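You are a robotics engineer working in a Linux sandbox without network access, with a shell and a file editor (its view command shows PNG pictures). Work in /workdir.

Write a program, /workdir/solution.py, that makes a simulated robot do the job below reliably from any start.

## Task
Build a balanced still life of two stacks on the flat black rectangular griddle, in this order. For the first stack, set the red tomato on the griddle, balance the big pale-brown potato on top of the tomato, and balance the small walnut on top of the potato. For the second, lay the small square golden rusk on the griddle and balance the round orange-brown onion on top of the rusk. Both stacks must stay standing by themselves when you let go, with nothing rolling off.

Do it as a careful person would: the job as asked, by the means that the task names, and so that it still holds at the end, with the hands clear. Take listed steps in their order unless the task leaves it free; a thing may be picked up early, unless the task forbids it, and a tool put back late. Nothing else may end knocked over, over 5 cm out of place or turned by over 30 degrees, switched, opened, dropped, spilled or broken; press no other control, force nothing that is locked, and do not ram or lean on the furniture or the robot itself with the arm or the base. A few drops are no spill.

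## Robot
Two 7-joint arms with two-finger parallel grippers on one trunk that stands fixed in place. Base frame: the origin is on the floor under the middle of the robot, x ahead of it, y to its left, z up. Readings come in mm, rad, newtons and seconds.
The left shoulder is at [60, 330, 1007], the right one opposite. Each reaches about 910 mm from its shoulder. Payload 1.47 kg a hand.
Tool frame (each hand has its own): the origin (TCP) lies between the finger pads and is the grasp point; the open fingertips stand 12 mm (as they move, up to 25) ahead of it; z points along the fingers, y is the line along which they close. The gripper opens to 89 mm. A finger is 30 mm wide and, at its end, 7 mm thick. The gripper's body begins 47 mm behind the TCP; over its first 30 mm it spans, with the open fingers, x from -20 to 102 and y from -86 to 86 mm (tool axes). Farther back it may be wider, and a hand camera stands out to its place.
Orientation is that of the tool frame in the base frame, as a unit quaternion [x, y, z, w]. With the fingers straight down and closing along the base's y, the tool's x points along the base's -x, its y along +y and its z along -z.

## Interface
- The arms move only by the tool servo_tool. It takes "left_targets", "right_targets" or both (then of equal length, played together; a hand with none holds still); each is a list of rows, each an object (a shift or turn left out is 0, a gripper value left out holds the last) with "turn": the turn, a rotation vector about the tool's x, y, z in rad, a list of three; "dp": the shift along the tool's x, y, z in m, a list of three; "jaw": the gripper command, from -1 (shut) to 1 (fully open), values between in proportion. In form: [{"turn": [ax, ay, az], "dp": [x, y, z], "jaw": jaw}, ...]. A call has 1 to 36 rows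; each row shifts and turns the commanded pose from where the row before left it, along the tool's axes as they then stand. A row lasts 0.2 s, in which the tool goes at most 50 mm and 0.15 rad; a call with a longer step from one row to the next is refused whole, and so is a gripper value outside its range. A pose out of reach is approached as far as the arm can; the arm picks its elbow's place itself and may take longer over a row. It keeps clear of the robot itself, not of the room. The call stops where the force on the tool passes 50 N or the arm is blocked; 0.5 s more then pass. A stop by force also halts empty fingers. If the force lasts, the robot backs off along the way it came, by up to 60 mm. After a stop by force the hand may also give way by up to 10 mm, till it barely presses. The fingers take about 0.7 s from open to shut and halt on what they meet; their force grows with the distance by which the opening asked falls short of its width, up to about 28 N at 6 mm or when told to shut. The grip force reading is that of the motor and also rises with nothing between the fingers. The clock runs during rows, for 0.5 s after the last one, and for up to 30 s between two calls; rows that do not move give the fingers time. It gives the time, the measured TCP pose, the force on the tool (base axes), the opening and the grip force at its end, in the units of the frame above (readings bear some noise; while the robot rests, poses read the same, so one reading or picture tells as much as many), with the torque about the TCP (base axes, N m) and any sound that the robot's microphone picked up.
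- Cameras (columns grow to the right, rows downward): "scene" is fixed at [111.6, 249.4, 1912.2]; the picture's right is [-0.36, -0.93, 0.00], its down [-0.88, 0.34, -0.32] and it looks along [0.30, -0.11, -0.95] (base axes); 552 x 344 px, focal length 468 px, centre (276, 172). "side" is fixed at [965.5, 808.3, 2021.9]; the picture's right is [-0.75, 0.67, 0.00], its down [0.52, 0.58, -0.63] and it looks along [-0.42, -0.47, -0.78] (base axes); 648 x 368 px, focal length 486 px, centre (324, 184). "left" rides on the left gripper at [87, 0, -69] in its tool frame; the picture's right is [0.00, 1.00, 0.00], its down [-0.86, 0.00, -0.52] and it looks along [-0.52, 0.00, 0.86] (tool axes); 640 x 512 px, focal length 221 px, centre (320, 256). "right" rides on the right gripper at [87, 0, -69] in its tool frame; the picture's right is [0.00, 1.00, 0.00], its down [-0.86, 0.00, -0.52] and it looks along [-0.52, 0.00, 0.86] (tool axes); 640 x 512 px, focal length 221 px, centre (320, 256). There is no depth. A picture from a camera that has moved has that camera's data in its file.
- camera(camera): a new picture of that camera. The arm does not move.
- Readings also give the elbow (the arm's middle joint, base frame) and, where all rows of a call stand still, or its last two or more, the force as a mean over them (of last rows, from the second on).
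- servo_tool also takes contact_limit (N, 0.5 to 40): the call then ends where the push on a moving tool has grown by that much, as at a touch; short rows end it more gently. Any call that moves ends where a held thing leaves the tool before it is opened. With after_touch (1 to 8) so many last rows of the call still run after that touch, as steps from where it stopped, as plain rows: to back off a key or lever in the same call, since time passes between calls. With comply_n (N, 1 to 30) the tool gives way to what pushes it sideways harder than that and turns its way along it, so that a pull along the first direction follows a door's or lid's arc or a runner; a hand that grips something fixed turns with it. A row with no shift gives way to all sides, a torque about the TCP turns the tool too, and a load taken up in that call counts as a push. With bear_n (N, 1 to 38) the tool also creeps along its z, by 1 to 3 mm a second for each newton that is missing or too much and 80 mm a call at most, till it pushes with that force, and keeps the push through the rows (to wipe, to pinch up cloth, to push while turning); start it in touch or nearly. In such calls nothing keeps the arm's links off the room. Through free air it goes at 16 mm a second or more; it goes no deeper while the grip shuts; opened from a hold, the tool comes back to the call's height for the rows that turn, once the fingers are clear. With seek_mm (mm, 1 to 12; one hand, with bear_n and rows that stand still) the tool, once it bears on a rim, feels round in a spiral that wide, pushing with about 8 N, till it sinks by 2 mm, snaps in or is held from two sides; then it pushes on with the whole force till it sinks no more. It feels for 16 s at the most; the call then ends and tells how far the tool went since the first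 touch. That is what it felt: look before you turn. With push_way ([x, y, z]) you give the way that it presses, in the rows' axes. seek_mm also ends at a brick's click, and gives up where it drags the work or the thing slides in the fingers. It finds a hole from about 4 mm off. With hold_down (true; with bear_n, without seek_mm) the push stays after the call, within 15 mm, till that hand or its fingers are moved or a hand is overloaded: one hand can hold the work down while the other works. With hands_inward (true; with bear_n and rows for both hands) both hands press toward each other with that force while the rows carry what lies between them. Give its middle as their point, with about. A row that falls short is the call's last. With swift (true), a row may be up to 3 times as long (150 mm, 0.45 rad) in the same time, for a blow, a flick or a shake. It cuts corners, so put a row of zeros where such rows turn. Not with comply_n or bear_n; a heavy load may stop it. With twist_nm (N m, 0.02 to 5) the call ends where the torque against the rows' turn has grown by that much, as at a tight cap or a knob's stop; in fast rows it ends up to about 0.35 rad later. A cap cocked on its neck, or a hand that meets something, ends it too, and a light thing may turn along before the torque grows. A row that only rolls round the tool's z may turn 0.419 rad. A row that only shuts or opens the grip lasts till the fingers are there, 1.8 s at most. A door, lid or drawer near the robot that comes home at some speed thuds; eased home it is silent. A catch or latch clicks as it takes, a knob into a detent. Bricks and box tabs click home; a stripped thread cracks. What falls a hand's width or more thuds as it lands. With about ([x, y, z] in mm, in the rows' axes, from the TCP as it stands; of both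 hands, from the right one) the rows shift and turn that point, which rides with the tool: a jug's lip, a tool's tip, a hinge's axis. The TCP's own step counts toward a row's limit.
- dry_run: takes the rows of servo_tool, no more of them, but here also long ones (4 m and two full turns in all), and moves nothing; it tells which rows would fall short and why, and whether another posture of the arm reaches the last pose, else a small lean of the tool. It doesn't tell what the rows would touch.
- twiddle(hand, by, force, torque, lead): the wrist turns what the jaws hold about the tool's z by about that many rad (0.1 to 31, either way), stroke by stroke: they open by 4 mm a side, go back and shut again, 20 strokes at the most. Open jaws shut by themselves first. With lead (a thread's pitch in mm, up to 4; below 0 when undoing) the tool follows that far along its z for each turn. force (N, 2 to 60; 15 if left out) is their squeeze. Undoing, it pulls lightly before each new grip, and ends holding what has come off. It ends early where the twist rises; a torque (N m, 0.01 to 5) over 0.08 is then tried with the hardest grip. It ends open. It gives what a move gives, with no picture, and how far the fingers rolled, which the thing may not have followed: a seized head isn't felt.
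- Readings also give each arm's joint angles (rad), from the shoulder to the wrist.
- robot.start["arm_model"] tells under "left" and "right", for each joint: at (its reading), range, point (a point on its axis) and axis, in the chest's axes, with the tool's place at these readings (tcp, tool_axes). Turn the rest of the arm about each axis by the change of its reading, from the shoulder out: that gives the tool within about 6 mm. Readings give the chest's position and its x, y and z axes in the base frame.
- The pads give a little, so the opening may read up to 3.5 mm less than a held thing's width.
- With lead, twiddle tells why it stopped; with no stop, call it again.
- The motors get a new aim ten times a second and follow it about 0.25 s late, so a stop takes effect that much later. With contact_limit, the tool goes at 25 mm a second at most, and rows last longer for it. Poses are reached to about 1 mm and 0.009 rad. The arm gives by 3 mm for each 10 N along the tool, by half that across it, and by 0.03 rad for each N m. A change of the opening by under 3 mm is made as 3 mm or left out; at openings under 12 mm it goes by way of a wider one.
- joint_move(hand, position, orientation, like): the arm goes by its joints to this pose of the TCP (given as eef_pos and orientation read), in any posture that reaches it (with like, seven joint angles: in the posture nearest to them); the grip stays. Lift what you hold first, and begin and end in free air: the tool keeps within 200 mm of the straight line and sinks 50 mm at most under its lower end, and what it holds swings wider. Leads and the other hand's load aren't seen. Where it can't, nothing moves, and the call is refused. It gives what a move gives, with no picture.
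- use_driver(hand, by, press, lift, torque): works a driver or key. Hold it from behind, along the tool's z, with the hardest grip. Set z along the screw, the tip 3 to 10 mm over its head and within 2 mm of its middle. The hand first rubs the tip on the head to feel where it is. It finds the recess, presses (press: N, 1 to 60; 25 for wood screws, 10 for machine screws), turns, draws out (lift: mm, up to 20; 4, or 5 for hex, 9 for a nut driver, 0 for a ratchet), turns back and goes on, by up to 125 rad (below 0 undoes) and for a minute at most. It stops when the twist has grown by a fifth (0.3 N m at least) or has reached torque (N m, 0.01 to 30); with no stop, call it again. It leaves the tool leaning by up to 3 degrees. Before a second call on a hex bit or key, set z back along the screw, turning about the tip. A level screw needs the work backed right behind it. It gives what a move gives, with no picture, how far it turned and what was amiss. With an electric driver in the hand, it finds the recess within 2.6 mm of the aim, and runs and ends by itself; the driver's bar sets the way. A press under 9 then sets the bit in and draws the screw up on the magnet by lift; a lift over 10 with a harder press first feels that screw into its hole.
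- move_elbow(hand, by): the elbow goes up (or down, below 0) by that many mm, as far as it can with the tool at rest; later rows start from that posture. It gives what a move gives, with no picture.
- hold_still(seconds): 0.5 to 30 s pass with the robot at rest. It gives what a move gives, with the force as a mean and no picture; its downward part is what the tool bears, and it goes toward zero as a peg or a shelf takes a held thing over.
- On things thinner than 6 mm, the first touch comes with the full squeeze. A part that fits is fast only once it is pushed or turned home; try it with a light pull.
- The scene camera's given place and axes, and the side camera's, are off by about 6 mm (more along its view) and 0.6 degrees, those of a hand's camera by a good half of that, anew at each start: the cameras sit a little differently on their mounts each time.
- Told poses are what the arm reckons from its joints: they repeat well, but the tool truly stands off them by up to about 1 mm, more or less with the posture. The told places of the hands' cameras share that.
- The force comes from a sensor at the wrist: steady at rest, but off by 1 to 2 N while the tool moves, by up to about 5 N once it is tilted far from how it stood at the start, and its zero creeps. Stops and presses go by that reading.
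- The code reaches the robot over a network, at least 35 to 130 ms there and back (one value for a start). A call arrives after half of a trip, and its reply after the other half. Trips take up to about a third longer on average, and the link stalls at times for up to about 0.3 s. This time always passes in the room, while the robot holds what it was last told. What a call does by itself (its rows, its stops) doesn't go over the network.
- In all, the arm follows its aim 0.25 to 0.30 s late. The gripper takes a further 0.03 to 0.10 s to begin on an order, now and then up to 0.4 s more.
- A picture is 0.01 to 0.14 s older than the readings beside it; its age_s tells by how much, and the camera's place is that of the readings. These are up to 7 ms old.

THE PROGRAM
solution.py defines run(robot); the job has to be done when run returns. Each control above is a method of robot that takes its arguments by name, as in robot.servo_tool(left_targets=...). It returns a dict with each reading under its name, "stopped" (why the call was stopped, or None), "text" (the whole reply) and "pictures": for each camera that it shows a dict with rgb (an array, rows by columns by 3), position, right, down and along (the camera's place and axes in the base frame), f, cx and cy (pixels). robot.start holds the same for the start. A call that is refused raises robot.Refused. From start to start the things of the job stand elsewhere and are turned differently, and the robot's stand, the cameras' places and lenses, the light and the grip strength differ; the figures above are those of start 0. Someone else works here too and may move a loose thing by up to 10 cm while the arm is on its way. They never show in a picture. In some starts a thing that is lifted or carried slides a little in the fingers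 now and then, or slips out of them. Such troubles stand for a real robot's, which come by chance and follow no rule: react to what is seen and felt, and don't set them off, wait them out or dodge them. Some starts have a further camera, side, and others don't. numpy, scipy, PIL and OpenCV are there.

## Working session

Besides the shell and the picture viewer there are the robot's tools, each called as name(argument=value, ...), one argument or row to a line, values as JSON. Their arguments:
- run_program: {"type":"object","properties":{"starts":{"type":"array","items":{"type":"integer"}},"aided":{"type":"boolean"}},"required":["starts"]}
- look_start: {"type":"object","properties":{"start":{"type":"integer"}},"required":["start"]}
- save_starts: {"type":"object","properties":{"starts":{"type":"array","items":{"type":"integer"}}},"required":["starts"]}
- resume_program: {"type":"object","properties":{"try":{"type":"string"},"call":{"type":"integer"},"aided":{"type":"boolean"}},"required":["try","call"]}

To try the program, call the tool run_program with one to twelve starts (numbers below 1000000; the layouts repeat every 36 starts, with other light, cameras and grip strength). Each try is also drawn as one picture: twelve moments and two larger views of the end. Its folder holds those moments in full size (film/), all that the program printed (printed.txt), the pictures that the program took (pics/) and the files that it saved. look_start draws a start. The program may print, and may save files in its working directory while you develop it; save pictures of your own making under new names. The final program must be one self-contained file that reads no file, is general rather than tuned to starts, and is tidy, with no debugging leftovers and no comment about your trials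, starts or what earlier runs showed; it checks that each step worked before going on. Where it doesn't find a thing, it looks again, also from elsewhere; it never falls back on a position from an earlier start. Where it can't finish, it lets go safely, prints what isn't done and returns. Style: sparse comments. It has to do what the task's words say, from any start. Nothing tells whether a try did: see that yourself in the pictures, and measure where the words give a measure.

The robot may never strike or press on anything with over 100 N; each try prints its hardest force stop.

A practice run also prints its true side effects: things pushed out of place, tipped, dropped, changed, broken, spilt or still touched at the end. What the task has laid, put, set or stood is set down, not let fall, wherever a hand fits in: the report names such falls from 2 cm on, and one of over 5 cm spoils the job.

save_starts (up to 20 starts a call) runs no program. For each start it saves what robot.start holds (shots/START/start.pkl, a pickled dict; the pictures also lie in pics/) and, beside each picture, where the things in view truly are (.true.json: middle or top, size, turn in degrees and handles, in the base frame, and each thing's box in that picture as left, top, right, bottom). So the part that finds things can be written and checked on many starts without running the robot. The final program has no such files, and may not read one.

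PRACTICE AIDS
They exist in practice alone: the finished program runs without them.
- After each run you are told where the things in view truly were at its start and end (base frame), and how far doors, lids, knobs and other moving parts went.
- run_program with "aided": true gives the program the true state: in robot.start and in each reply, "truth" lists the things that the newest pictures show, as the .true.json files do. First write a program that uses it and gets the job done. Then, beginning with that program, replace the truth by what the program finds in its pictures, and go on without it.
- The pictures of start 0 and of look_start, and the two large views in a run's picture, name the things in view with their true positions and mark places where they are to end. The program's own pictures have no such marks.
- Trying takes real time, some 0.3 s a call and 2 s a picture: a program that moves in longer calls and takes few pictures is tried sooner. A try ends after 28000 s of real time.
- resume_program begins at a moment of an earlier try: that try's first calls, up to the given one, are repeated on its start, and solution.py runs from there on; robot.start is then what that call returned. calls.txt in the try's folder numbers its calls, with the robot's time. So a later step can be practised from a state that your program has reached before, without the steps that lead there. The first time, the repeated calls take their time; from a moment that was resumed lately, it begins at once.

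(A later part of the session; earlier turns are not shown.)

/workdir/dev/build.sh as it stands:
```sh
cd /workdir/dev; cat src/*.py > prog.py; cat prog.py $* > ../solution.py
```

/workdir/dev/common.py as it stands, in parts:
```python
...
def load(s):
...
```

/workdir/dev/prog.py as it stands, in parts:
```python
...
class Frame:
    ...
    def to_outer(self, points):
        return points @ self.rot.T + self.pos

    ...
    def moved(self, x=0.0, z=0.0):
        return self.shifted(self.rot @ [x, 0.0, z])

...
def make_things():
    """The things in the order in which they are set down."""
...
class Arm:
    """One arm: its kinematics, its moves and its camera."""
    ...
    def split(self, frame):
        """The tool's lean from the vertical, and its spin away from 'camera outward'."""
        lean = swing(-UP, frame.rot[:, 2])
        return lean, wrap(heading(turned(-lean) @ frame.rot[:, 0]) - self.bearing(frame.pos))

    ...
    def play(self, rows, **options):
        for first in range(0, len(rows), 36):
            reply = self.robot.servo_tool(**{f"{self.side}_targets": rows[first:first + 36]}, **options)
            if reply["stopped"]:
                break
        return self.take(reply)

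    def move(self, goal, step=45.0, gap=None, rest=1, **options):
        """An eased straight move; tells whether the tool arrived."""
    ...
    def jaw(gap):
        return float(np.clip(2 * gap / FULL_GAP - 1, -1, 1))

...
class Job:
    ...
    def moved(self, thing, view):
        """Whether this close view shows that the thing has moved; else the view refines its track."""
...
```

View /workdir/runs/024_start236/film.png

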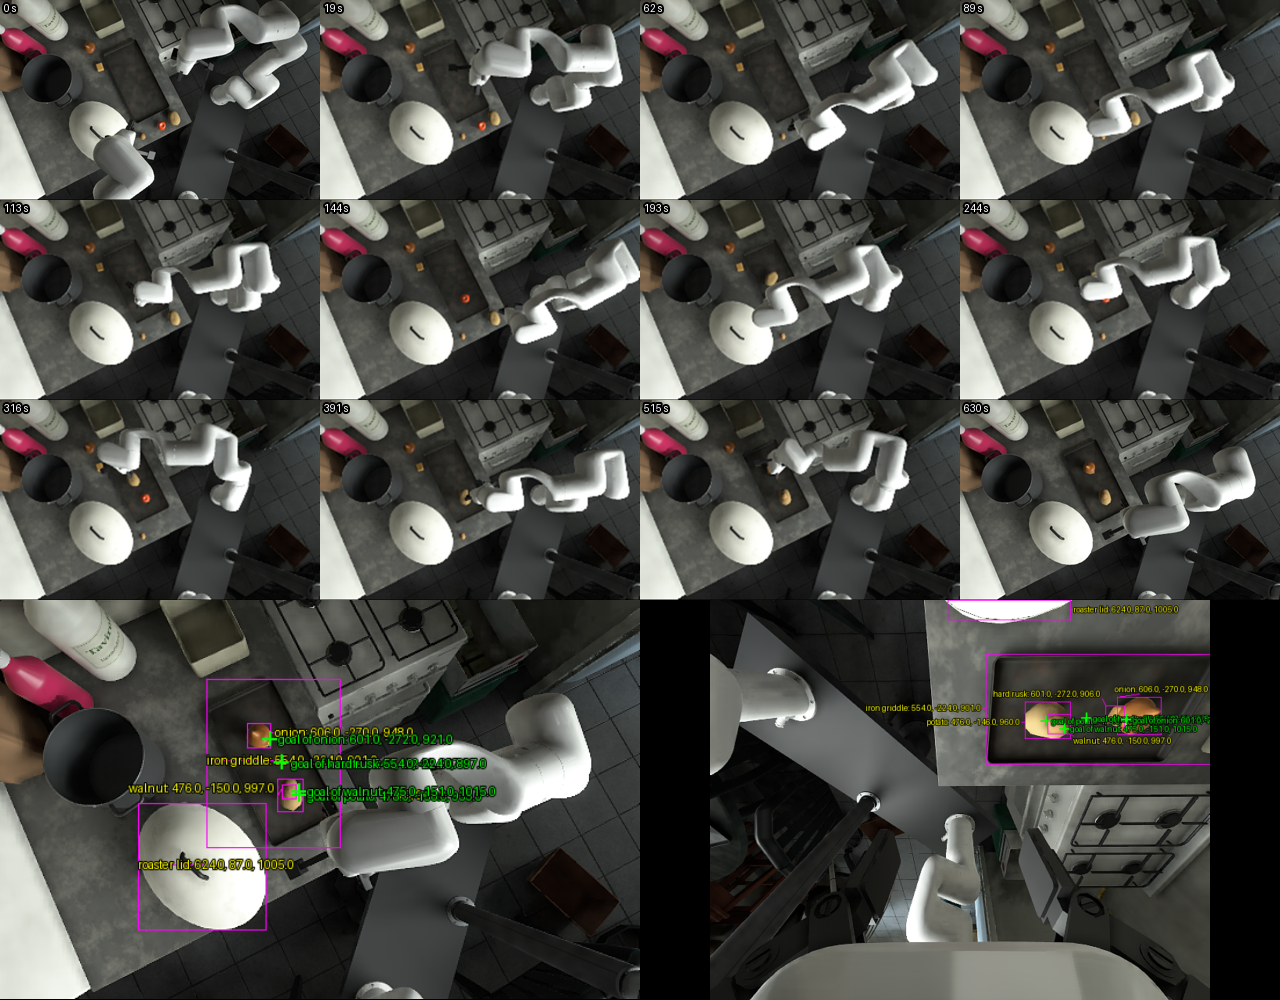

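```bash
cd /workdir/runs; sed -n 1,75p 024_start236/log.txt | cut -c1-220; ls 024_start236/pics | sed -n 38,60p
```

```text
  15    7 first_look right floor 889.6 [ 361.4  -31.   889.6  819.  -269.   889.6]
  74   33 settle_levels floor 888.9 lens [ 0.6 -0.   3.   0.6 -0.6  4.  -1. ]
 155   79 settle_levels floor 890.6 lens [ 0.7  1.3  2.2  3.3 -0.9  5.6 -1.2]
 156   79 survey griddle (array([ 550.6, -223.5,  890.6]), np.float64(135.0))
   tomato at [349.6 -37.9 911.8] yaw 9 tilt 0 n13 e1.49
   potato at [298.9 -95.6 915.3] yaw -43 tilt 0 n13 e1.28
   walnut at [425.8  45.5 905.7] yaw -43 tilt 1 n16 e0.85
   rusk at [ 763.  -231.4  903.5] yaw -52 tilt 0 n15 e0.77
   onion at [ 851.  -313.6  920.4] yaw 170 tilt 12 n13 e0.96
 174   89 study #24 True tomato at [349.8 -37.7 911.7] yaw 7 tilt 0 n3 e0.99 lean 0 
 174   89 grasp tomato spin 15 tilt 0 roll 0 spare 16 hold (0, 0) turn 0 of 0 flat [ 472.9 -145.7  894.6]
 179   92 moved #25 False tomato at [349.8 -37.8 911.8] yaw 7 tilt 0 n4 e1.14
 183   94 moved #26 False tomato at [349.9 -37.8 911.8] yaw 7 tilt 0 n5 e1.21
 187   96 moved #27 False tomato at [349.9 -37.8 911.7] yaw 7 tilt 0 n6 e1.21
 191   99 set_gap 44.5 -> 46.8 F 4.4
 194  100 set_gap 43.3 -> 46.3 F 6.7
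 198  102 weigh_up #28 at [349.3 -39.4 940.1] yaw 4 tilt 1 e0.98 sh 0.33 grip [ 0.4  0.2 15.1] F6.3 gap 46.3
 199  102 route from 955 via [965, 965] -> [ 421. -129.  966.]
 214  108 weigh_up #29 at [ 422.7 -130.3  948.9] yaw -75 tilt 1 e0.99 sh 0.33 0.35 grip [-0.1  0.5 16. ] F6.3 gap 46.3
 214  108 route from 965 via [948] -> [ 473. -146.  939.]
 220  110 weigh_up #30 at [ 474.6 -147.2  923.5] yaw -76 tilt 2 e1.60 sh 0.35 0.43 grip [ 0.5  0.8 15.1] F6.5 gap 46.3
 250  123 touch_down True off [ 1.2  0.2 -1.1] F [-0.4 -0.5 -0.5 -0.3 -0.6 -0.5 -0.7 -0.7  1.7]
 250  123 release tomato 
 282  140 study #33 True tomato at [ 476.7 -147.5  916.2] yaw -72 tilt 0 n3 e1.21 lean 0 
 302  151 study #36 True potato at [299.  -95.8 915.3] yaw -44 tilt 0 n3 e0.67 lean 0 
 302  151 grasp potato spin -82 tilt 0 roll 0 spare 16 hold (0, 0) turn 0 of 0 flat [ 474.8 -147.5  938.2]
 308  154 moved #37 False potato at [299.  -95.8 915.3] yaw -44 tilt 0 n4 e0.81
 312  156 moved #38 False potato at [299.  -95.8 915.2] yaw -44 tilt 0 n5 e0.89
 316  159 moved #39 False potato at [299.  -95.8 915.1] yaw -44 tilt 0 n6 e0.92
 321  162 set_gap 49.9 -> 56.7 F 17.7
 325  163 weigh_up #40 at [298.8 -96.1 945.1] yaw -44 tilt 1 e0.55 sh 0.43 grip [-1.5  0.8  5.2] F18.0 gap 56.7
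 331  166 weigh_up #41 at [ 432.6 -111.9  997.7] yaw -44 tilt 9 e0.74 sh 0.43 0.46 grip [-1.3  1.   5.2] F17.5 gap 56.7
 332  166 moved #41 False tomato at [ 476.6 -147.5  916.3] yaw -73 tilt 1 n4 e1.12
 332  166 route from 1003 via [984] -> [ 476. -145.  975.]
 338  168 weigh_up #42 at [ 475.9 -145.3  969.4] yaw -44 tilt 9 e0.74 sh 0.43 0.46 grip [-1.3  1.   5.2] F17.8 gap 56.7
 360  178 touch_down True off [ 1.6  0.6 -1.1] F [-1.7 -1.4 -1.5 -1.6 -1.6 -1.6 -0.9]
 361  178 weigh_up #43 at [ 476.7 -145.4  962. ] yaw -44 tilt 9 e0.77 sh 0.46 0.28 grip [-0.9  1.   5. ] F17.3 gap 56.4
 361  178 release potato 
 387  193 study #45 False potato at [ 476.7 -145.4  962. ] yaw -44 tilt 9 n0 einf 
 426  217 study #50 True potato at [ 578.6 -225.1  917.1] yaw -41 tilt 167 n4 e1.28 lean 167 
 452  231 study #53 True tomato at [ 475.9 -148.2  916. ] yaw -73 tilt 0 n3 e1.17 lean 0 
 495  256 presence #54 -1 rusk at [ 763.  -231.4  903.5] yaw -52 tilt 0 n15 e0.77
 495  256 study #57 True potato at [ 578.6 -225.   916.7] yaw -49 tilt 168 n4 e1.68 lean 168 
 500  256 grasp potato ROUGH spin 76 tilt 51 roll -14 spare 11 hold (0.0, 0.0) turn 89 of 168 flat [ 600.1 -273.   894.6]
 528  274 elbow [ 234. -475. 1200.] [ 9.  44.3 18.9] tool [ 0.3 -0.4  0.4] 0.005 1.3s None
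 529  274 moved #58 False potato at [ 578.7 -225.   916.7] yaw -48 tilt 168 n5 e1.49
 534  276 moved #59 False potato at [ 578.8 -225.1  916.8] yaw -45 tilt 168 n6 e1.43
 538  279 moved #60 False potato at [ 578.8 -225.1  916.7] yaw -43 tilt 167 n7 e1.33
 545  282 set_gap 54.8 -> 62.9 F 17.3
 550  283 weigh_up #61 at [ 578.8 -225.1  946.2] yaw -48 tilt 168 e0.80 sh 0.52 grip [-8.2  2.9 17.1] F17.8 gap 62.9
 564  290 weigh_up #62 at [ 615.3 -328.5  969. ] yaw -28 tilt 78 e0.84 sh 0.52 0.60 grip [-8.3  2.8 17.1] F17.5 gap 62.9
 564  290 route from 978 via [961] -> [ 592. -261.  952.]
 570  292 weigh_up #63 at [ 602.  -274.9  941.7] yaw -28 tilt 76 e0.73 sh 0.60 0.58 grip [-8.4  2.8 17. ] F17.6 gap 62.9
 596  305 touch_down True off [ 0.3  0.6 -1. ] F [-1.8 -1.7 -1.8 -1.8 -1.7 -1.6 -1.7 -1.1  1.4]
 596  305 release potato ASIDE
 647  336 study #67 True potato at [ 569.9 -221.8  919.8] yaw -34 tilt 0 n4 e1.17 lean 0 
 647  336 grasp potato spin -38 tilt 0 roll 0 spare 16 hold (0, 0) turn 0 of 0 flat [ 474.3 -148.2  938.1]
 664  346 moved #68 False potato at [ 569.9 -221.9  919.9] yaw -34 tilt 0 n5 e1.09
 668  349 moved #69 False potato at [ 570.  -222.   919.8] yaw -34 tilt 0 n6 e1.09
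 673  351 moved #70 False potato at [ 569.9 -221.9  919.6] yaw -34 tilt 0 n7 e1.05
 679  354 set_gap 50.0 -> 56.7 F 18.1
 684  356 weigh_up #71 at [ 569.4 -222.1  948.7] yaw -34 tilt 0 e0.68 sh 0.39 grip [-0.6  0.6  6.6] F17.9 gap 56.7
 692  359 weigh_up #72 at [ 440.7 -103.   998.5] yaw -60 tilt 8 e0.79 sh 0.39 0.48 grip [-0.3  0.7  6.4] F17.5 gap 56.7
 692  359 moved #72 False tomato at [ 475.9 -148.2  916.2] yaw -74 tilt 0 n4 e1.09
 692  359 route from 1004 via [985] -> [ 475. -146.  976.]
 697  362 weigh_up #73 at [ 474.9 -146.7  969.6] yaw -59 tilt 8 e0.84 sh 0.48 0.27 grip [-0.1  0.9  6.4] F18.0 gap 56.7
 721  373 touch_down True off [ 0.2  0.  -2. ] F [-1.4 -1.4 -1.4 -1.3 -1.2 -1.2 -0.9  0.7]
 722  373 weigh_up #74 at [ 475.3 -146.8  961.3] yaw -60 tilt 8 e0.85 sh 0.48 0.30 grip [0.1 0.9 6.1] F17.2 gap 56.4
 722  373 release potato 
 756  392 study #77 True potato at [ 475.1 -146.3  961.7] yaw -59 tilt 9 n3 e0.89 lean 9 
 782  406 study #80 True walnut at [425.7  45.6 905.9] yaw -46 tilt 1 n3 e1.18 lean 1 
 784  406 grasp walnut spin -23 tilt 34 roll 0 spare 16 hold (0, 0) turn 0 of 1 flat [ 473.4 -150.5  983.9]
 795  414 moved #81 False walnut at [425.7  45.6 905.9] yaw -45 tilt 1 n4 e1.03
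 800  416 moved #82 False walnut at [425.7  45.5 906. ] yaw -45 tilt 1 n5 e1.14
 804  418 moved #83 False walnut at [425.8  45.5 906. ] yaw -45 tilt 1 n6 e1.14
035_right.png
037_right.json
037_right.png
040_right.json
040_right.png
042_right.json
042_right.png
046_right.json
046_right.png
050_right.json
050_right.png
054_right.json
054_right.png
061_right.json
061_right.png
063_right.json
063_right.png
066_right.json
066_right.png
069_right.json
069_right.png
072_right.json
072_right.png
```

```bash
cd /workdir/dev; python - <<'EOF'
import glob,cv2,numpy as np,pickle
f=sorted(glob.glob('/workdir/runs/024_start236/pics/*_right.png')); P=pickle.load(open('/workdir/runs/024_start236/pics.pkl','rb'))
print(len(f),len(P)); off=len(f)-sum(p['side']=='right' for p in P)
R=[i for i,p in enumerate(P) if p['side']=='right']
ims=[]
for n in (42,43,44,45,73,74):
    k=R.index(n)+off; print(n,f[k],P[n]['pos'],P[n]['clock']); ims.append(cv2.imread(f[k]))
cv2.imwrite('v.png',np.vstack([np.hstack(ims[:3]),np.hstack(ims[3:])]))
EOF
sed -n 1,200p src/b_things.py | cut -c1-170 | grep -v "^ *\"[A-Za-z0-9+/]*\"" | head -130
```

```text
122 122
42 /workdir/runs/024_start236/pics/138_right.png [ 477.2 -144.6  974.6] 168.3
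43 /workdir/runs/024_start236/pics/147_right.png [ 477.8 -144.5  967. ] 178.1
44 /workdir/runs/024_start236/pics/152_right.png [ 493.4 -154.7 1039.7] 187.1
45 /workdir/runs/024_start236/pics/156_right.png [ 479.9 -126.1 1038.4] 193.2
73 /workdir/runs/024_start236/pics/258_right.png [ 475.5 -145.4  975.9] 361.5
74 /workdir/runs/024_start236/pics/268_right.png [ 475.7 -145.4  967.3] 372.7
# ---------------------------------------------------------------- the things

# Corners of each convex shape in 0.1 mm, as the thing rests on a level top; of the rusk, one eighth.
SHAPES = {
        -115,-6,-210 -60,-102,-210 -49,132,-210 -113,-83,-208 -1,-136,-208 14,104,-207 -152,-36,-206 -113,94,-205
        -72,-152,-205 65,-106,-200 84,95,-198 50,152,-190 128,-53,-188 78,-163,-183 -118,-157,-182 -165,-101,-181
        -7,-201,-181 121,73,-179 -73,173,-178 -169,67,-164 -193,-37,-157 7,208,-155 -81,-205,-154 122,141,-151
        -117,183,-141 88,191,-136 158,-117,-133 -157,-171,-129 -156,149,-129 162,88,-127 111,-185,-122 181,-32,-121
        58,-222,-115 -70,227,-110 -14,-238,-110 -207,-108,-105 35,228,-99 135,170,-90 -213,38,-84 -86,-232,-79
        -191,126,-79 -148,-199,-76 -147,196,-72 173,117,-52 -190,-158,-50 84,216,-49 167,-161,-48 -102,228,-30
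        -44,244,-26 209,-11,-22 44,-243,-10 10,238,-10 -134,-215,-3 105,-219,2 130,172,8 -143,201,8 -46,-247,15
        207,-105,25 -206,118,29 203,49,33 55,213,39 -169,174,50 -196,-145,62 217,-56,62 159,-175,63 -102,212,66
        -236,-51,73 171,96,74 -16,218,77 -225,45,82 94,170,84 213,-17,103 27,-224,108 -117,-197,110 133,122,114
        -33,-222,115 -199,93,124 56,168,127 197,-101,128 90,-197,128 -203,-96,149 178,28,150 -218,3,153 -108,156,154
        130,-158,159 -168,98,168 -44,-182,178 159,-95,182 -157,-108,182 -10,129,188 164,-38,193 -184,0,193
        125,45,195 -88,98,201 -135,67,202 63,87,202 37,-146,213 75,28,224 96,-28,234 88,-79,234""",
        207,-146,-245 -117,185,-245 272,-90,-241 -284,87,-240 -108,-205,-238 103,-214,-237 214,115,-235 -15,191,-234
        255,67,-232 -284,-6,-227 232,-174,-218 367,-12,-176 350,106,-175 -280,-184,-174 237,209,-168 -157,-279,-164
        -155,230,-162 -342,98,-158 -379,-5,-144 74,272,-124 365,-124,-109 388,112,-98 422,-3,-84 182,275,-83
        5,295,-82 -166,263,-81 308,210,-80 -307,-226,-79 -422,-5,-79 387,124,-79 -259,-253,-79 41,-289,-78
        -294,204,-76 205,-263,-75 312,-221,-74 -174,-294,-40 -301,-223,-27 180,242,22 -391,-5,25 -289,207,27
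        414,-12,28 7,293,29 328,-230,33 -168,269,33 -363,-124,36 396,-133,37 -293,192,44 -278,-217,57 164,-274,58
        9,258,116 -149,231,119 -3,-275,123 376,-3,123 -320,-108,123 287,-203,126 375,-122,132 164,-262,136
        192,165,168 247,116,171 288,-87,178 -244,79,181 16,-224,183 -104,176,183 -196,-150,187 216,-143,196
        -264,-89,197 -280,-3,201 105,-183,205 -155,4,234 -135,-62,243""",
        88,75,-150 22,91,-147 51,-97,-145 121,-52,-143 -109,46,-135 -86,-81,-126 -129,-26,-120 1,-126,-113
        77,-129,-105 168,0,-104 63,139,-97 137,89,-97 -155,56,-87 156,-76,-85 -55,139,-60 -82,-132,-57 -177,2,-51
        7,-156,-48 91,-144,-34 136,115,-30 -167,-53,-28 185,11,-27 134,-107,5 89,145,11 12,154,13 -139,104,16
        -133,-113,19 -69,-143,20 -182,20,23 161,-53,25 147,92,31 -160,-58,55 -111,-105,76 -50,129,78 73,124,78
        -117,85,79 133,13,99 130,-47,101 -4,-112,101 62,-99,103 -30,89,119 -116,-33,120 -55,7,148 48,13,149
        -21,-58,153""",
        226,99,40 143,179,42 202,156,53 155,158,94 201,115,96 142,98,120""",
        -127,-62,-300 -26,-147,-300 -11,43,-296 -152,72,-289 -172,-149,-287 -216,-20,-278 -34,181,-272 115,5,-270
        -70,-216,-267 99,187,-246 -239,-149,-242 -144,207,-242 -16,-262,-240 -127,-252,-237 -267,-51,-232
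        167,-158,-230 113,-225,-230 -244,101,-227 -215,-212,-214 24,278,-207 231,-43,-207 -278,-116,-194
        -54,294,-192 -151,261,-189 -18,-298,-188 -210,220,-182 -173,-258,-180 228,155,-178 -295,-13,-172
        -260,-175,-168 150,263,-167 94,-294,-164 243,-181,-158 180,-253,-157 -107,-293,-155 -287,86,-154
        -116,299,-152 -291,-89,-146 -256,182,-140 7,323,-140 -185,266,-135 -214,-231,-133 296,35,-128 111,307,-117
        274,-186,-115 -75,321,-102 205,-262,-100 211,249,-100 15,-314,-99 -279,123,-94 -223,232,-85 278,163,-84
        -270,-129,-82 -150,291,-79 -196,-227,-72 -99,-287,-70 -292,1,-68 326,-74,-62 132,-294,-61 317,63,-60
        -14,325,-52 88,316,-51 292,-178,-40 -268,98,-39 -85,307,-38 -237,185,-37 188,270,-36 231,-240,-25
        271,185,-18 -157,261,-14 17,-288,-9 53,304,-2 329,-40,2 311,-127,9 153,266,19 127,-267,20 313,57,31
        -33,277,35 238,192,38 263,-180,41 314,-51,54 193,-216,59 294,66,67 280,-115,75 108,227,79 224,-143,102
        277,-43,102 205,120,110 246,8,121 -99,-56,290""",
}


@dataclass(eq=False)
class Thing:
    name: str
    hue: float
    hues: tuple
    saturation: float
    wobble: float          # how much its resting tilt varies
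    feet: tuple            # directions in its own axes that point down when it rests firmly
    seats: tuple = ()      # for each foot, x and y of the flat that is then on top, and its normal
    base: "Thing" = None
    squeeze: float = 4.0   # how far under its width the fingers are told to close
    firm: float = 10.0     # grip force that is enough

    def __post_init__(self):
        self.shape = np.array(SHAPES[self.name].replace(",", " ").split(), float).reshape(-1, 3) / 10
        if self.name == "rusk":
            self.shape = np.vstack([self.shape * signs for signs in 2 * CORNERS - 1])
        hull = ConvexHull(self.shape)
        self.faces = hull.equations
        wedges = self.shape[hull.simplices]
        self.mass_centre = np.average(wedges.sum(1) / 4, axis=0, weights=abs(np.linalg.det(wedges)))
        self.rest_height = -self.shape[:, 2].min()
        self.width = np.ptp(self.shape, axis=0) @ [0.4, 0.4, 0.2]
        self.skin = self.surface(np.zeros(3), directions(300))
        self.feet = unit(np.array(self.feet, float))

    def surface(self, inside, ways):
        depth = -(self.faces[:, :3] @ inside + self.faces[:, 3])
        return inside + ways * (depth / np.maximum(ways @ self.faces[:, :3].T, 1e-9)).min(-1, keepdims=True)

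    def distance(self, points):
        return (points @ self.faces[:, :3].T + self.faces[:, 3]).max(1)

    def foot(self, frame):
        return (self.feet @ frame.rot[2]).argmin()

    def lean(self, frame):
        return angle_between(self.feet, -frame.rot[2]).min()

    def undersides(self, frame, partial):
        down, lean = -frame.rot[2], self.lean(frame)
        if lean < 0.1 or not partial:
            return [(0.0, down if lean < 0.1 else self.feet[self.foot(frame)])]
        turns = [swing(down, foot) for foot in self.feet]
        ways = [turned(share * turn) @ down for turn in turns
                for share in np.linspace(0, 1, int(np.linalg.norm(turn) / 0.2) + 2)]
        return [(angle_between(self.feet, way).min(), way) for way in ways]

    def top(self, frame):
        x, y, normal = self.seats[self.foot(frame)]
        point = self.surface(np.array([x, y, 0.0]), UP * np.sign(normal[2]))
        return frame.to_outer(point), frame.rot @ unit(np.array(normal))


def make_things():
    tomato = Thing("tomato", 12.0, (-12, 20), 0.755, 0.01, (-UP,), ((-0.5, -1.5, (-0.16, 0.04, 1.0)),),
                   squeeze=2.6, firm=4.5)
    potato = Thing("potato", 36.3, (30, 46), 0.43, 0.02, (-UP,), ((6.0, -5.0, (0.18, -0.11, 0.98)),),
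                   base=tomato, squeeze=8.5)
    walnut = Thing("walnut", 30.3, (22, 37), 0.47, 0.05, (-UP, (0.08, -0.84, 0.54)), base=potato)
    rusk = Thing("rusk", 34.4, (29.5, 43), 0.56, 0.01, (-UP, UP), ((0.0, 0.0, UP), (0.0, 0.0, -UP)))
    onion = Thing("onion", 24.5, (17, 30), 0.6, 0.07, (-UP, (0.17, -0.06, -0.98)), base=rusk, squeeze=8.5)
    return [tomato, potato, walnut, rusk, onion]
```

View /workdir/dev/v.png

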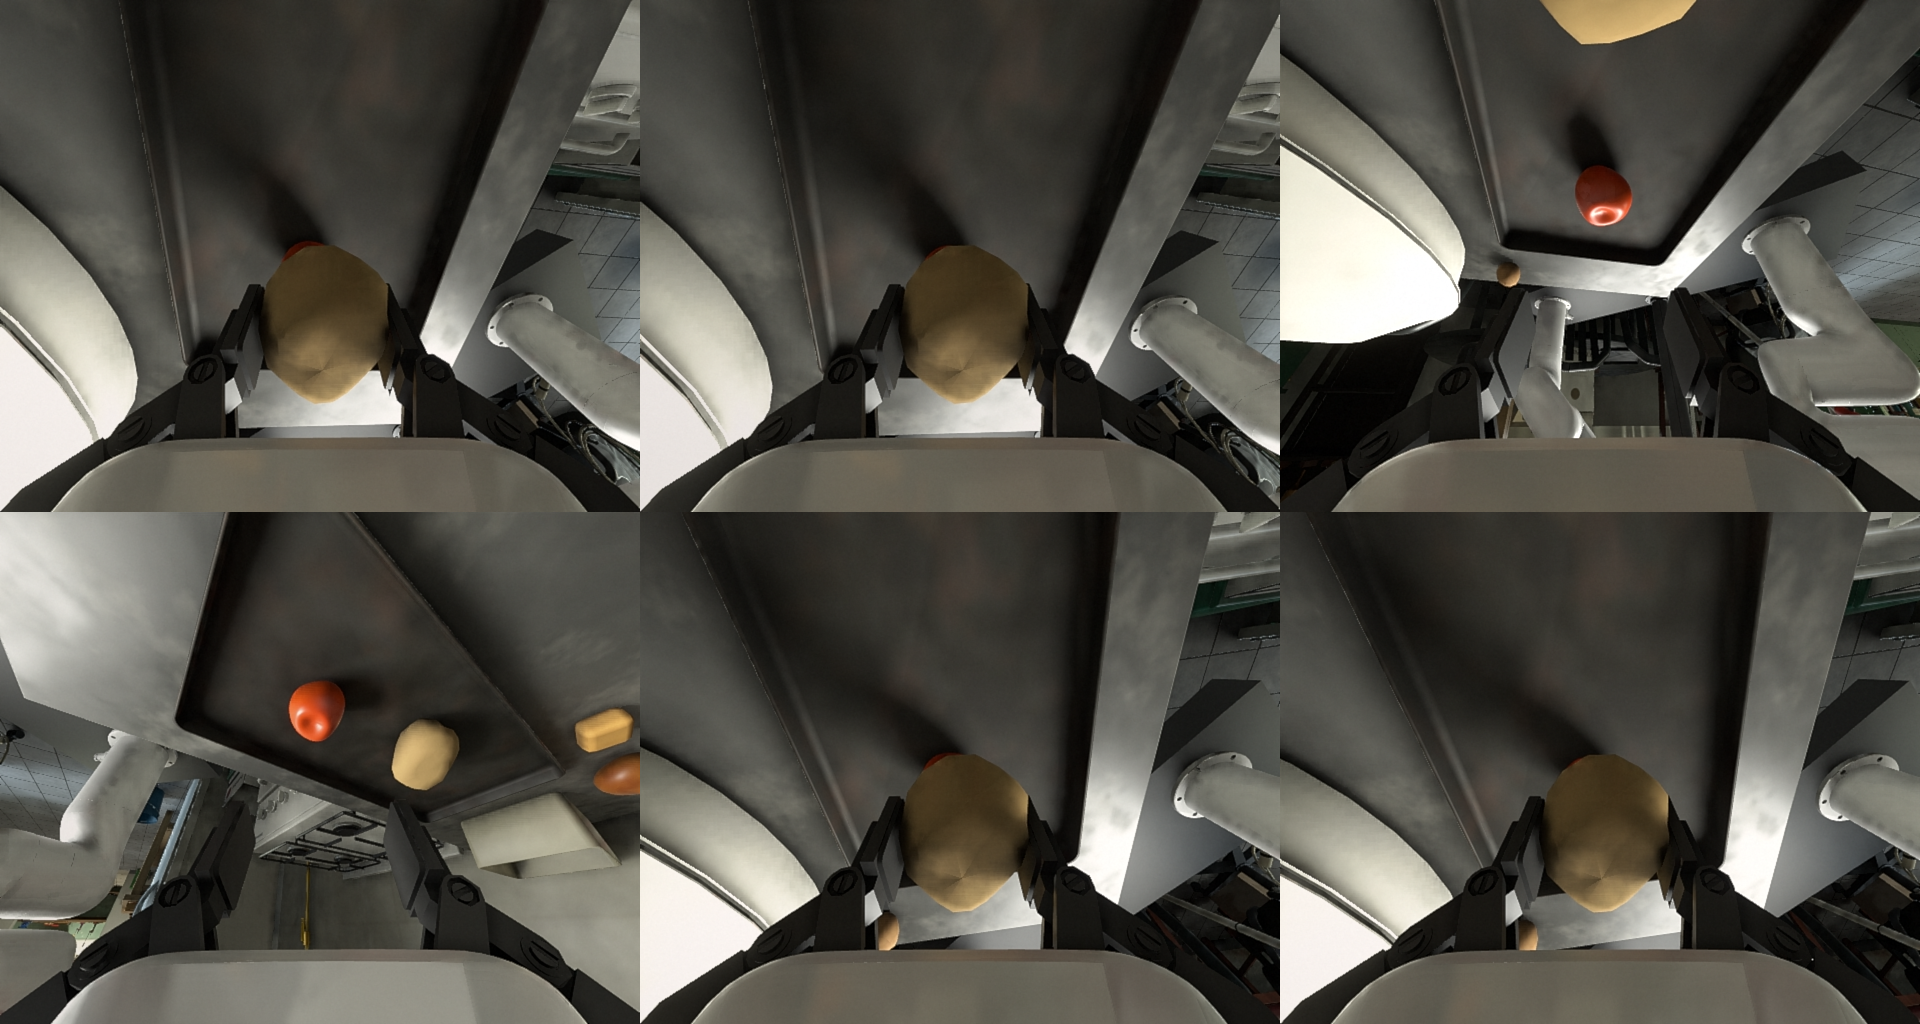

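```bash
cd /workdir/runs; python - <<'EOF'
import glob,re,numpy as np
rows=[]
for f in sorted(glob.glob('01[3-9]*/log.txt')+glob.glob('02*/log.txt')):
    L=open(f).read().split('\n')
    for i,l in enumerate(L):
        if 'release potato' in l and 'ASIDE' not in l:
            td=[x for x in L[:i] if 'touch_down' in x][-1]
            nx=next((x for x in L[i:] if ' study ' in x and 'potato' in x),'')
            F=re.search(r'F \[(.*)\]',td); F=np.array(F.group(1).split(),float) if F else [0]
            off=re.search(r'off \[(.*?)\]',td).group(1)
            ok='True potato' in nx
            print(f[:12].ljust(13),'ok ' if ok else 'BAD','dF %.1f'%(F[-1]-F[0]),'off',off,'|',l.split('potato')[1].strip(),'->',nx.split('REL')[-1].strip() if 'REL' in nx else nx[20:110] if not ok else '')
EOF
```

```text
017_start11/  ok  dF 0.8 off -0.1  0.4 -1.6 | REL [-1.2 -0.7 46. ] yaw -31 tilt 8/7 -> [-1.   0.3 46. ] yaw -31 tilt 9/7
017_start12/  ok  dF 1.1 off  0.9  0.8 -0.6 | REL [-0.7 -1.2 47. ] yaw -29 tilt 5/7 -> [-2.9 -0.8 46. ] yaw -29 tilt 9/7
017_start13/  ok  dF 1.4 off  0.3 -0.4 -2.  | REL [-1.  1. 46.] yaw -29 tilt 7/7 -> [-2.  1. 46.] yaw -29 tilt 9/7
017_start16/  ok  dF 1.0 off -0.4  0.1 -0.6 | REL [-1.  1. 46.] yaw -31 tilt 9/7 -> [ 0.  1. 46.] yaw -31 tilt 8/7
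018_start17/  ok  dF 1.8 off -0.9  1.5 -1.5 | REL [-3.  -0.9 45. ] yaw -17 tilt 9/8 -> [-3.   0.1 46. ] yaw -17 tilt 9/7
018_start17/  ok  dF 1.1 off  1.5  0.2 -1.2 | REL [-3.   0.3 46. ] yaw -36 tilt 8/7 -> [-2.   0.2 46. ] yaw -35 tilt 9/7
018_start18/  ok  dF 1.1 off -0.5  0.7 -1.7 | REL [-1.4 -0.  46. ] yaw -27 tilt 7/7 -> [-1.4 -0.  46. ] yaw -27 tilt 9/7
018_start23/  ok  dF 1.3 off -0.9 -0.5 -1.3 | REL [-0.8 -0.5 46. ] yaw -42 tilt 8/7 -> [-0.3 -1.4 46. ] yaw -40 tilt 8/7
018_start30/  BAD dF 0.9 off  0.3  0.8 -0.6 | REL [-0.1 -3.2 44. ] yaw 35 tilt 180/7 -> [57.1 11.  -1. ] yaw 157 tilt 167/16
019_start15/  ok  dF 1.7 off -0.2  1.1 -1.  | REL [ 0.  0. 46.] yaw -43 tilt 8/7 -> [ 0.  0. 46.] yaw -43 tilt 8/7
019_start2/l  ok  dF 1.4 off  0.2  0.5 -2.5 | REL [-0.9  0.3 45. ] yaw -20 tilt 7/7 -> [-0.9  0.3 46. ] yaw -20 tilt 9/7
019_start24/  ok  dF 2.3 off  0.4  0.2 -1.6 | REL [-1.   0.1 46. ] yaw -18 tilt 9/7 -> [-0.9  1.1 46. ] yaw -20 tilt 9/7
019_start25/  ok  dF 0.8 off  0.1 -0.2 -0.6 | REL [-0.3  1.  46. ] yaw -31 tilt 8/7 -> [-0.3  1.  46. ] yaw -31 tilt 9/7
019_start27/  ok  dF 2.5 off  0.  -0.  -1.5 | REL [-1. -0. 45.] yaw -29 tilt 9/7 -> [-1. -0. 46.] yaw -29 tilt 9/7
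019_start28/  ok  dF 2.9 off  0.5 -1.6 -0.5 | REL [ 1.  1. 46.] yaw -29 tilt 10/7 -> [ 2.  1. 46.] yaw -29 tilt 8/7
019_start4/l  ok  dF 2.4 off  0.   0.3 -1.1 | REL [ 0.  0. 46.] yaw -49 tilt 10/7 -> [ 1.  1. 46.] yaw -49 tilt 9/7
019_start8/l  ok  dF 2.5 off  0.9 -0.1 -0.4 | REL [-0.3 -1.  46. ] yaw -29 tilt 4/7 -> [-2.2 -0.4 46. ] yaw -29 tilt 9/7
020_start31/  ok  dF 1.3 off  0.9  1.2 -0.4 | REL [ 0. -1. 47.] yaw -45 tilt 10/7 -> [ 1. -2. 46.] yaw -44 tilt 8/7
020_start32/  ok  dF 1.1 off -0.7 -0.4 -0.5 | REL [-1.9  1.2 46. ] yaw -36 tilt 10/7 -> [-3.7  2.5 45. ] yaw -36 tilt 9/7
020_start33/  ok  dF 1.7 off -0.3 -0.7 -0.1 | REL [-2.  -0.1 46. ] yaw -27 tilt 10/7 -> [-1.1  0.9 46. ] yaw -29 tilt 9/7
020_start34/  ok  dF 1.6 off -0.1 -1.7  0.2 | REL [ 2.   0.1 47. ] yaw -27 tilt 10/7 -> [-1.1  0.9 46. ] yaw -27 tilt 9/7
020_start35/  ok  dF 2.4 off -0.3  1.  -1.4 | REL [-0.8  0.6 45. ] yaw -36 tilt 7/7 -> [-2.2  0.4 46. ] yaw -36 tilt 9/7
020_start42/  ok  dF 2.0 off  0.3  0.7 -0.5 | REL [ 0.  0. 46.] yaw -38 tilt 10/7 -> [ 0.  0. 46.] yaw -38 tilt 8/7
020_start57/  ok  dF 2.0 off  0.7  0.9 -1.3 | REL [-0.3 -1.  46. ] yaw -31 tilt 7/7 -> [-1.2 -0.7 46. ] yaw -31 tilt 9/7
020_start58/  ok  dF 2.0 off  0.9 -0.9 -1.4 | REL [-1.  0. 45.] yaw -15 tilt 9/7 -> [-2.  0. 46.] yaw -15 tilt 9/7
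021_start180  ok  dF 2.5 off -0.6  1.  -2.  | REL [-1.4 -0.  45. ] yaw 15 tilt 8/7 -> [-2.1  0.7 46. ] yaw 15 tilt 9/7
021_start44/  ok  dF 1.1 off  0.9 -0.5 -0.6 | REL [-1.7 -1.1 46. ] yaw 18 tilt 9/8 -> [-1.1 -1.9 46. ] yaw 18 tilt 8/7
021_start47/  ok  dF 0.8 off  0.2  1.7 -0.9 | REL [-0.9 -0.4 46. ] yaw 24 tilt 8/7 -> [-0.4  0.9 46. ] yaw 24 tilt 8/7
021_start55/  ok  dF 1.1 off -0.1 -0.5 -1.6 | REL [-1.4  0.3 46. ] yaw 18 tilt 9/7 -> [-1.4  0.3 46. ] yaw 18 tilt 9/7
021_start65/  ok  dF 2.3 off -0.4 -1.2 -1.3 | REL [-1.2 -0.7 45. ] yaw 29 tilt 8/7 -> [-1.5 -1.6 46. ] yaw 29 tilt 8/7
021_start69/  ok  dF 0.9 off -0.2 -0.1 -0.9 | REL [-0.8 -0.6 46. ] yaw 18 tilt 8/7 -> [-1.9  1.1 46. ] yaw 18 tilt 9/7
021_start71/  ok  dF 2.5 off  0.4  0.6 -2.3 | REL [-3.   0.4 45. ] yaw 22 tilt 9/7 -> [-2.   0.2 46. ] yaw 22 tilt 9/7
021_start94/  ok  dF 1.0 off  0.9 -0.2 -1.1 | REL [-2.6 -1.5 46. ] yaw 29 tilt 9/7 -> [-1.3 -1.8 46. ] yaw 29 tilt 8/7
024_start219  ok  dF 2.2 off  1.5  0.3 -1.7 |  -> 
024_start225  ok  dF 2.5 off  0.8  0.3 -1.  |  -> 
024_start229  ok  dF 2.5 off -0.6 -0.3 -2.  |  -> 
024_start231  ok  dF 1.1 off  1.   0.4 -1.3 |  -> 
024_start236  BAD dF 0.8 off  1.6  0.6 -1.1 |  -> False potato at [ 476.7 -145.4  962. ] yaw -44 tilt 9 n0 einf 
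024_start236  ok  dF 2.1 off  0.2  0.  -2.  |  -> 
024_start238  ok  dF 2.7 off -0.3 -1.1 -1.9 |  -> 
024_start245  ok  dF 2.5 off -0.2  0.2 -1.3 |  -> 
024_start251  ok  dF 1.8 off  0.7  0.9 -1.7 |  -> 
```

```bash
cd /workdir/dev; cat rl.py | head -40; python - <<'EOF'
import json,cv2,numpy as np,pickle
from prog import *
P=pickle.load(open('/workdir/runs/024_start236/pics.pkl','rb'))
T=make_things(); pot=T[1]
n,pos,rot=P[50]['study']; body=Frame(pos,rot).to_outer(pot.shape)
ims=[]
for k,f in ((44,'152'),(45,'156')):
    p=P[k]; im=cv2.imread(f'/workdir/runs/024_start236/pics/{f}_right.png')
    d=body-np.array(p['position']); u=np.c_[d@p['right'],d@p['down']]/(d@p['along'])[:,None]*p['f']+[p['cx'],p['cy']]
    cv2.polylines(im,[cv2.convexHull(u.astype(np.int32))],True,(0,255,0),1); ims.append(im); print(p['position'],p['R'].round(2))
cv2.imwrite('v.png',np.hstack(ims))
EOF
sed -n 140,157p ../runs/024_start236/calls.txt; ls ../runs/024_start236/film
```

```text
"load a logged run"
from common import *
from prog import *
import os,re
np.set_printoptions(precision=2,suppress=True,linewidth=200)
NAMES=dict(tomato='tomato',potato='potato',walnut='walnut',rusk='hard rusk',onion='onion')
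class FA:
    def __init__(s): s.lens_error=np.zeros(7)
class Run:
    def __init__(s,d):
        s.d=d='/workdir/runs/'+d; s.P=pickle.load(open(d+'/pics.pkl','rb')); s.fa=FA(); s.fa.lens_error=s.P[-1]['lens']
        s.F=[f for f in sorted(glob.glob(d+'/pics/*.png'),key=lambda f:int(os.path.basename(f).split('_')[0])) if re.search('(left|right).png',f) and not os.path.basename(f).startswith('000')]
        assert len(s.F)==len(s.P),(len(s.F),len(s.P))
    def view(s,n):
        p=dict(s.P[n]); p['rgb']=cv2.imread(s.F[n])[...,::-1]; s.fa.tool=Frame(p['pos'],p['R']); s.fa.gap=p['gap']; return View(p,s.fa)
    def truth(s,n,name):
        for k in range(n,-1,-1):
            for t in s.P[k]['truth'] or []:
                if t['name']==NAMES.get(name,name): return Frame(np.array(t['centre']),yawed(np.radians(t['yaw'])))
TH={t.name:t for t in make_things()}
def overlay(view,o,track,n=240):
    v=o.camera; c=v.project(track.frame.pos); r=np.abs(v.project(track.body)-c).max()*1.3; k=n/2/r
    M=np.array([[k,0,n/2-k*c[0]],[0,k,n/2-k*c[1]]]); im=cv2.warpAffine(np.clip(view.balanced()*1.3,0,255).astype(np.uint8),M,(n,n),flags=cv2.INTER_CUBIC)
    cv2.polylines(im,[cv2.convexHull((((v.project(track.body)-c)*k+n/2)*16).astype(np.int32))],True,(0,128,255),1,cv2.LINE_AA,4)
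    for q in (v.centre+v.f*o.rays[:,:2]/o.rays[:,2:]-c)*k+n/2: cv2.circle(im,(int(round(q[0])),int(round(q[1]))),0,(0,255,0),-1)
    return im
[ 582.5 -213.7 1070.2] [[ 0.77 -0.55 -0.32]
 [-0.5  -0.84  0.22]
 [-0.39 -0.01 -0.92]]
[ 495.5  -21.1 1068.7] [[ 0.14  0.99 -0.05]
 [ 0.91 -0.15 -0.39]
 [-0.39  0.   -0.92]]
140 212.2 s servo_tool
141 215.6 s servo_tool
142 215.7 s camera
143 217.4 s servo_tool
144 217.4 s camera
145 221.4 s servo_tool
146 221.5 s camera
147 224.2 s servo_tool
148 226.8 s servo_tool
149 229.3 s servo_tool
150 229.4 s camera
151 231.1 s servo_tool
152 231.2 s camera
153 234.6 s servo_tool
154 234.7 s camera
155 237.8 s servo_tool
156 240.8 s servo_tool
157 240.9 s camera
00_0s.png
01_19s.png
02_62s.png
03_89s.png
04_113s.png
05_144s.png
06_193s.png
07_244s.png
08_316s.png
09_391s.png
10_515s.png
11_630s.png
```

View /workdir/dev/v.png

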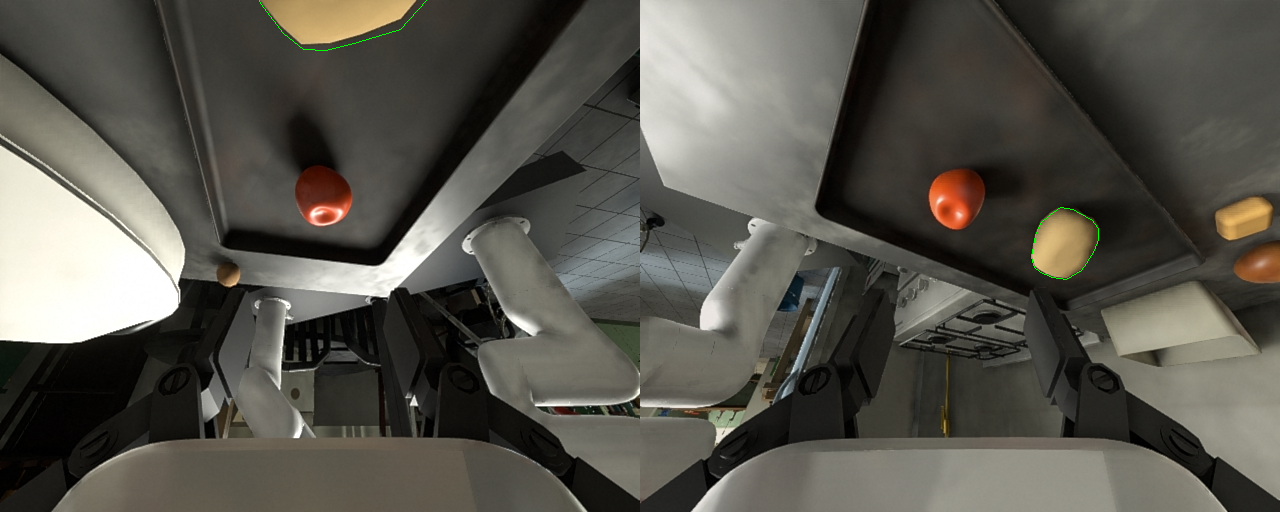

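```bash
cd /workdir/dev; sed -n 112,130p ../runs/024_start236/calls.txt; cat > rel_run.py <<'EOF'

def run(robot):
    np.set_printoptions(precision=2,suppress=True,linewidth=200)
    arm=Arm(robot,'right')
    def show(tag):
        r=robot.camera(camera='right'); t={x['name']:x for x in r['truth']}
        print(tag,'gap %.1f'%r['right_finger_gap'],np.array(r['right_eef_pos']),np.array(r['right_contact_force']),*[(n,t[n]['centre'],t[n]['yaw'],t[n]['tilt']) for n in('tomato','potato') if n in t])
    show('held')
    g0=arm.gap
    for g in g0+np.arange(2,17,2):
        arm.play([{"jaw":arm.jaw(g)}]); show('open')
    arm.play([{}]*8); show('wait')
    arm.move(arm.aim.moved(z=-70),14,rest=5); show('up')
EOF
sh build.sh rel_run.py
```

```text
112 165.8 s servo_tool
113 165.9 s camera
114 167.3 s servo_tool
115 168.3 s servo_tool
116 168.4 s camera
117 169.8 s servo_tool
118 171.2 s servo_tool
119 172.6 s servo_tool
120 173.9 s servo_tool
121 175.3 s servo_tool
122 176.7 s servo_tool
123 178.1 s servo_tool
124 178.2 s camera
125 182.0 s servo_tool
126 185.0 s servo_tool
127 187.1 s servo_tool
128 187.1 s camera
129 190.2 s servo_tool
130 193.2 s servo_tool
```

resume_program(
  try="024_start236",
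  call=124,
  aided=true,
)

```text
start 236: the program crashed; ended at 178 s after 1 calls; force stops 0; side effects: potato is still touched; picture: runs/025_start236/film.png
truly, at the start (base frame, mm): tomato middle [350.0, -38.0, 911.0], turned 7.0 degrees; iron griddle middle [554.0, -224.0, 901.0], turned -45.0 degrees; potato middle [299.0, -96.0, 914.0], turned -45.0 degrees; walnut middle [426.0, 45.0, 905.0], turned -45.0 degrees; hard rusk middle [764.0, -232.0, 902.0], turned 127.0 degrees; onion middle [852.0, -314.0, 920.0], turned 171.0 degrees; roaster lid middle [624.0, 87.0, 1005.0], turned 155.0 degrees; oval roaster middle [624.0, 87.0, 923.0], turned 155.0 degrees; cooker igniter button middle [452.0, -444.0, 745.0], slid to -0.0 (shut 0.0, open 5.0)
truly, at the end (base frame, mm): tomato middle [476.0, -148.0, 915.0], turned -72.0 degrees; iron griddle middle [554.0, -224.0, 901.0], turned -45.0 degrees; potato middle [477.0, -145.0, 961.0], turned -45.0 degrees; walnut middle [426.0, 45.0, 905.0], turned -45.0 degrees; hard rusk middle [764.0, -232.0, 902.0], turned 127.0 degrees; onion middle [852.0, -314.0, 920.0], turned 171.0 degrees; roaster lid middle [624.0, 87.0, 1005.0], turned 155.0 degrees; oval roaster middle [624.0, 87.0, 923.0], turned 155.0 degrees; front left ring knob middle [403.0, -487.0, 745.0], turned to -0.0 degrees (shut 0.0, open 180.0); stock pot middle [918.0, -79.0, 975.0], turned -35.0 degrees
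truly, parts that move: cooker igniter button slides from 0 (shut) to 5 (open) mm: -0 at the start, -0 to -0 on the way, -0 at the end; front left ring knob turns from 0 (shut) to 180 (open) degrees: -0 at the start, -0 to -0 on the way, -0 at the end; back left ring knob turns from 0 (shut) to 180 (open) degrees: -0 at the start, -0 to -0 on the way, -0 at the end
Traceback (most recent call last):
  File "solution.py", line 1754, in run
    show('held')
    ~~~~^^^^^^^^
  File "solution.py", line 1753, in show
    print(tag,'gap %.1f'%r['right_finger_gap'],np.array(r['right_eef_pos']),np.array(r['right_contact_force']),*[(n,t[n]['centre'],t[n]['yaw'],t[n]['tilt']) for n in('tomato','potato') if n in t])
                         ~^^^^^^^^^^^^^^^^^^^^
KeyError: 'right_finger_gap'
```

```bash
cd /workdir/dev; sed -i "s/r\['right_finger_gap'\],np.array(r\['right_eef_pos'\]),np.array(r\['right_contact_force'\])/arm.gap,arm.tool.pos,arm.reading('contact_force')/; s/arm=Arm(robot,'right')/arm=Arm.__new__(Arm); arm.robot,arm.side=robot,'right'; arm.reply=robot.hold_still(seconds=0.5); arm.aim=arm.tool/; s/arm.move(arm.aim.moved(z=-70),14,rest=5)/arm.play([{'dp':[0,0,-0.010]}]*7+[{}]*5)/" rel_run.py; sh build.sh rel_run.py
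```

```text
(no output)
```

resume_program(
  try="024_start236",
  call=124,
  aided=true,
)

```text
start 236: the program ran to its end; ended at 193 s after 22 calls; force stops 0; side effects: none; picture: runs/026_start236/film.png
truly, at the start (base frame, mm): tomato middle [350.0, -38.0, 911.0], turned 7.0 degrees; iron griddle middle [554.0, -224.0, 901.0], turned -45.0 degrees; potato middle [299.0, -96.0, 914.0], turned -45.0 degrees; walnut middle [426.0, 45.0, 905.0], turned -45.0 degrees; hard rusk middle [764.0, -232.0, 902.0], turned 127.0 degrees; onion middle [852.0, -314.0, 920.0], turned 171.0 degrees; roaster lid middle [624.0, 87.0, 1005.0], turned 155.0 degrees; oval roaster middle [624.0, 87.0, 923.0], turned 155.0 degrees; cooker igniter button middle [452.0, -444.0, 745.0], slid to -0.0 (shut 0.0, open 5.0)
truly, at the end (base frame, mm): tomato middle [476.0, -148.0, 915.0], turned -72.0 degrees; iron griddle middle [554.0, -224.0, 901.0], turned -45.0 degrees; potato middle [477.0, -145.0, 961.0], turned -45.0 degrees; walnut middle [426.0, 45.0, 905.0], turned -45.0 degrees; hard rusk middle [764.0, -232.0, 902.0], turned 127.0 degrees; onion middle [852.0, -314.0, 920.0], turned 171.0 degrees; roaster lid middle [624.0, 87.0, 1005.0], turned 155.0 degrees; oval roaster middle [624.0, 87.0, 923.0], turned 155.0 degrees
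truly, parts that move: cooker igniter button slides from 0 (shut) to 5 (open) mm: -0 at the start, -0 to -0 on the way, -0 at the end; front left ring knob turns from 0 (shut) to 180 (open) degrees: -0 at the start, -0 to -0 on the way, -0 at the end
held gap 56.4 [ 478.  -144.4  967.1] [ 0.2  0.2 -0.7] ('tomato', [476.0, -148.0, 915.0], -72.0, 7) ('potato', [477.0, -145.0, 961.0], -45.0, 9)
open gap 58.8 [ 477.8 -144.5  966. ] [-0.4  0.1 -0.2] ('tomato', [476.0, -148.0, 915.0], -72.0, 7) ('potato', [477.0, -145.0, 961.0], -45.0, 9)
open gap 58.8 [ 477.8 -144.5  966. ] [-0.2  0.2 -0.1] ('tomato', [476.0, -148.0, 915.0], -72.0, 7) ('potato', [477.0, -145.0, 961.0], -45.0, 9)
open gap 62.9 [ 477.8 -144.5  966. ] [-0.1  0.3 -0.1] ('tomato', [476.0, -148.0, 915.0], -72.0, 7) ('potato', [477.0, -145.0, 961.0], -45.0, 9)
open gap 62.9 [ 477.8 -144.5  966. ] [-0.3  0.2 -0.2] ('tomato', [476.0, -148.0, 915.0], -72.0, 7) ('potato', [477.0, -145.0, 961.0], -45.0, 9)
open gap 66.8 [ 477.8 -144.5  966. ] [-0.2  0.3  0.1] ('tomato', [476.0, -148.0, 915.0], -72.0, 7) ('potato', [477.0, -145.0, 961.0], -45.0, 9)
open gap 66.8 [ 477.8 -144.5  966. ] [-0.2  0.1 -0.2] ('tomato', [476.0, -148.0, 915.0], -72.0, 7) ('potato', [477.0, -145.0, 961.0], -45.0, 9)
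open gap 70.7 [ 477.8 -144.5  966. ] [-0.1  0.2 -0.1] ('tomato', [476.0, -148.0, 915.0], -72.0, 7) ('potato', [477.0, -145.0, 961.0], -45.0, 9)
open gap 70.7 [ 477.8 -144.5  966. ] [-0.1  0.   0. ] ('tomato', [476.0, -148.0, 915.0], -72.0, 7) ('potato', [477.0, -145.0, 961.0], -45.0, 9)
wait gap 70.7 [ 477.8 -144.5  966. ] [-0.4  0.1 -0.1] ('tomato', [476.0, -148.0, 915.0], -72.0, 7) ('potato', [477.0, -145.0, 961.0], -45.0, 9)
up gap 70.7 [ 474.  -134.6 1035.7] [ 0.2 -0.3 -0.2] ('tomato', [476.0, -148.0, 915.0], -72.0, 7) ('potato', [477.0, -145.0, 961.0], -45.0, 9)
```

```bash
cd /workdir/dev; cat > show_run.py <<'EOF'

def run(robot):
    np.set_printoptions(precision=2,suppress=True,linewidth=200)
    print(robot.start['text'][:900])
    for _ in range(3):
        r=robot.camera(camera='right'); t={x['name']:x for x in r['truth']}
        print(*[(n,t[n]['centre'],t[n]['yaw'],t[n]['tilt']) for n in('tomato','potato') if n in t])
        robot.hold_still(seconds=1)
EOF
sh build.sh show_run.py
```

```text
(no output)
```

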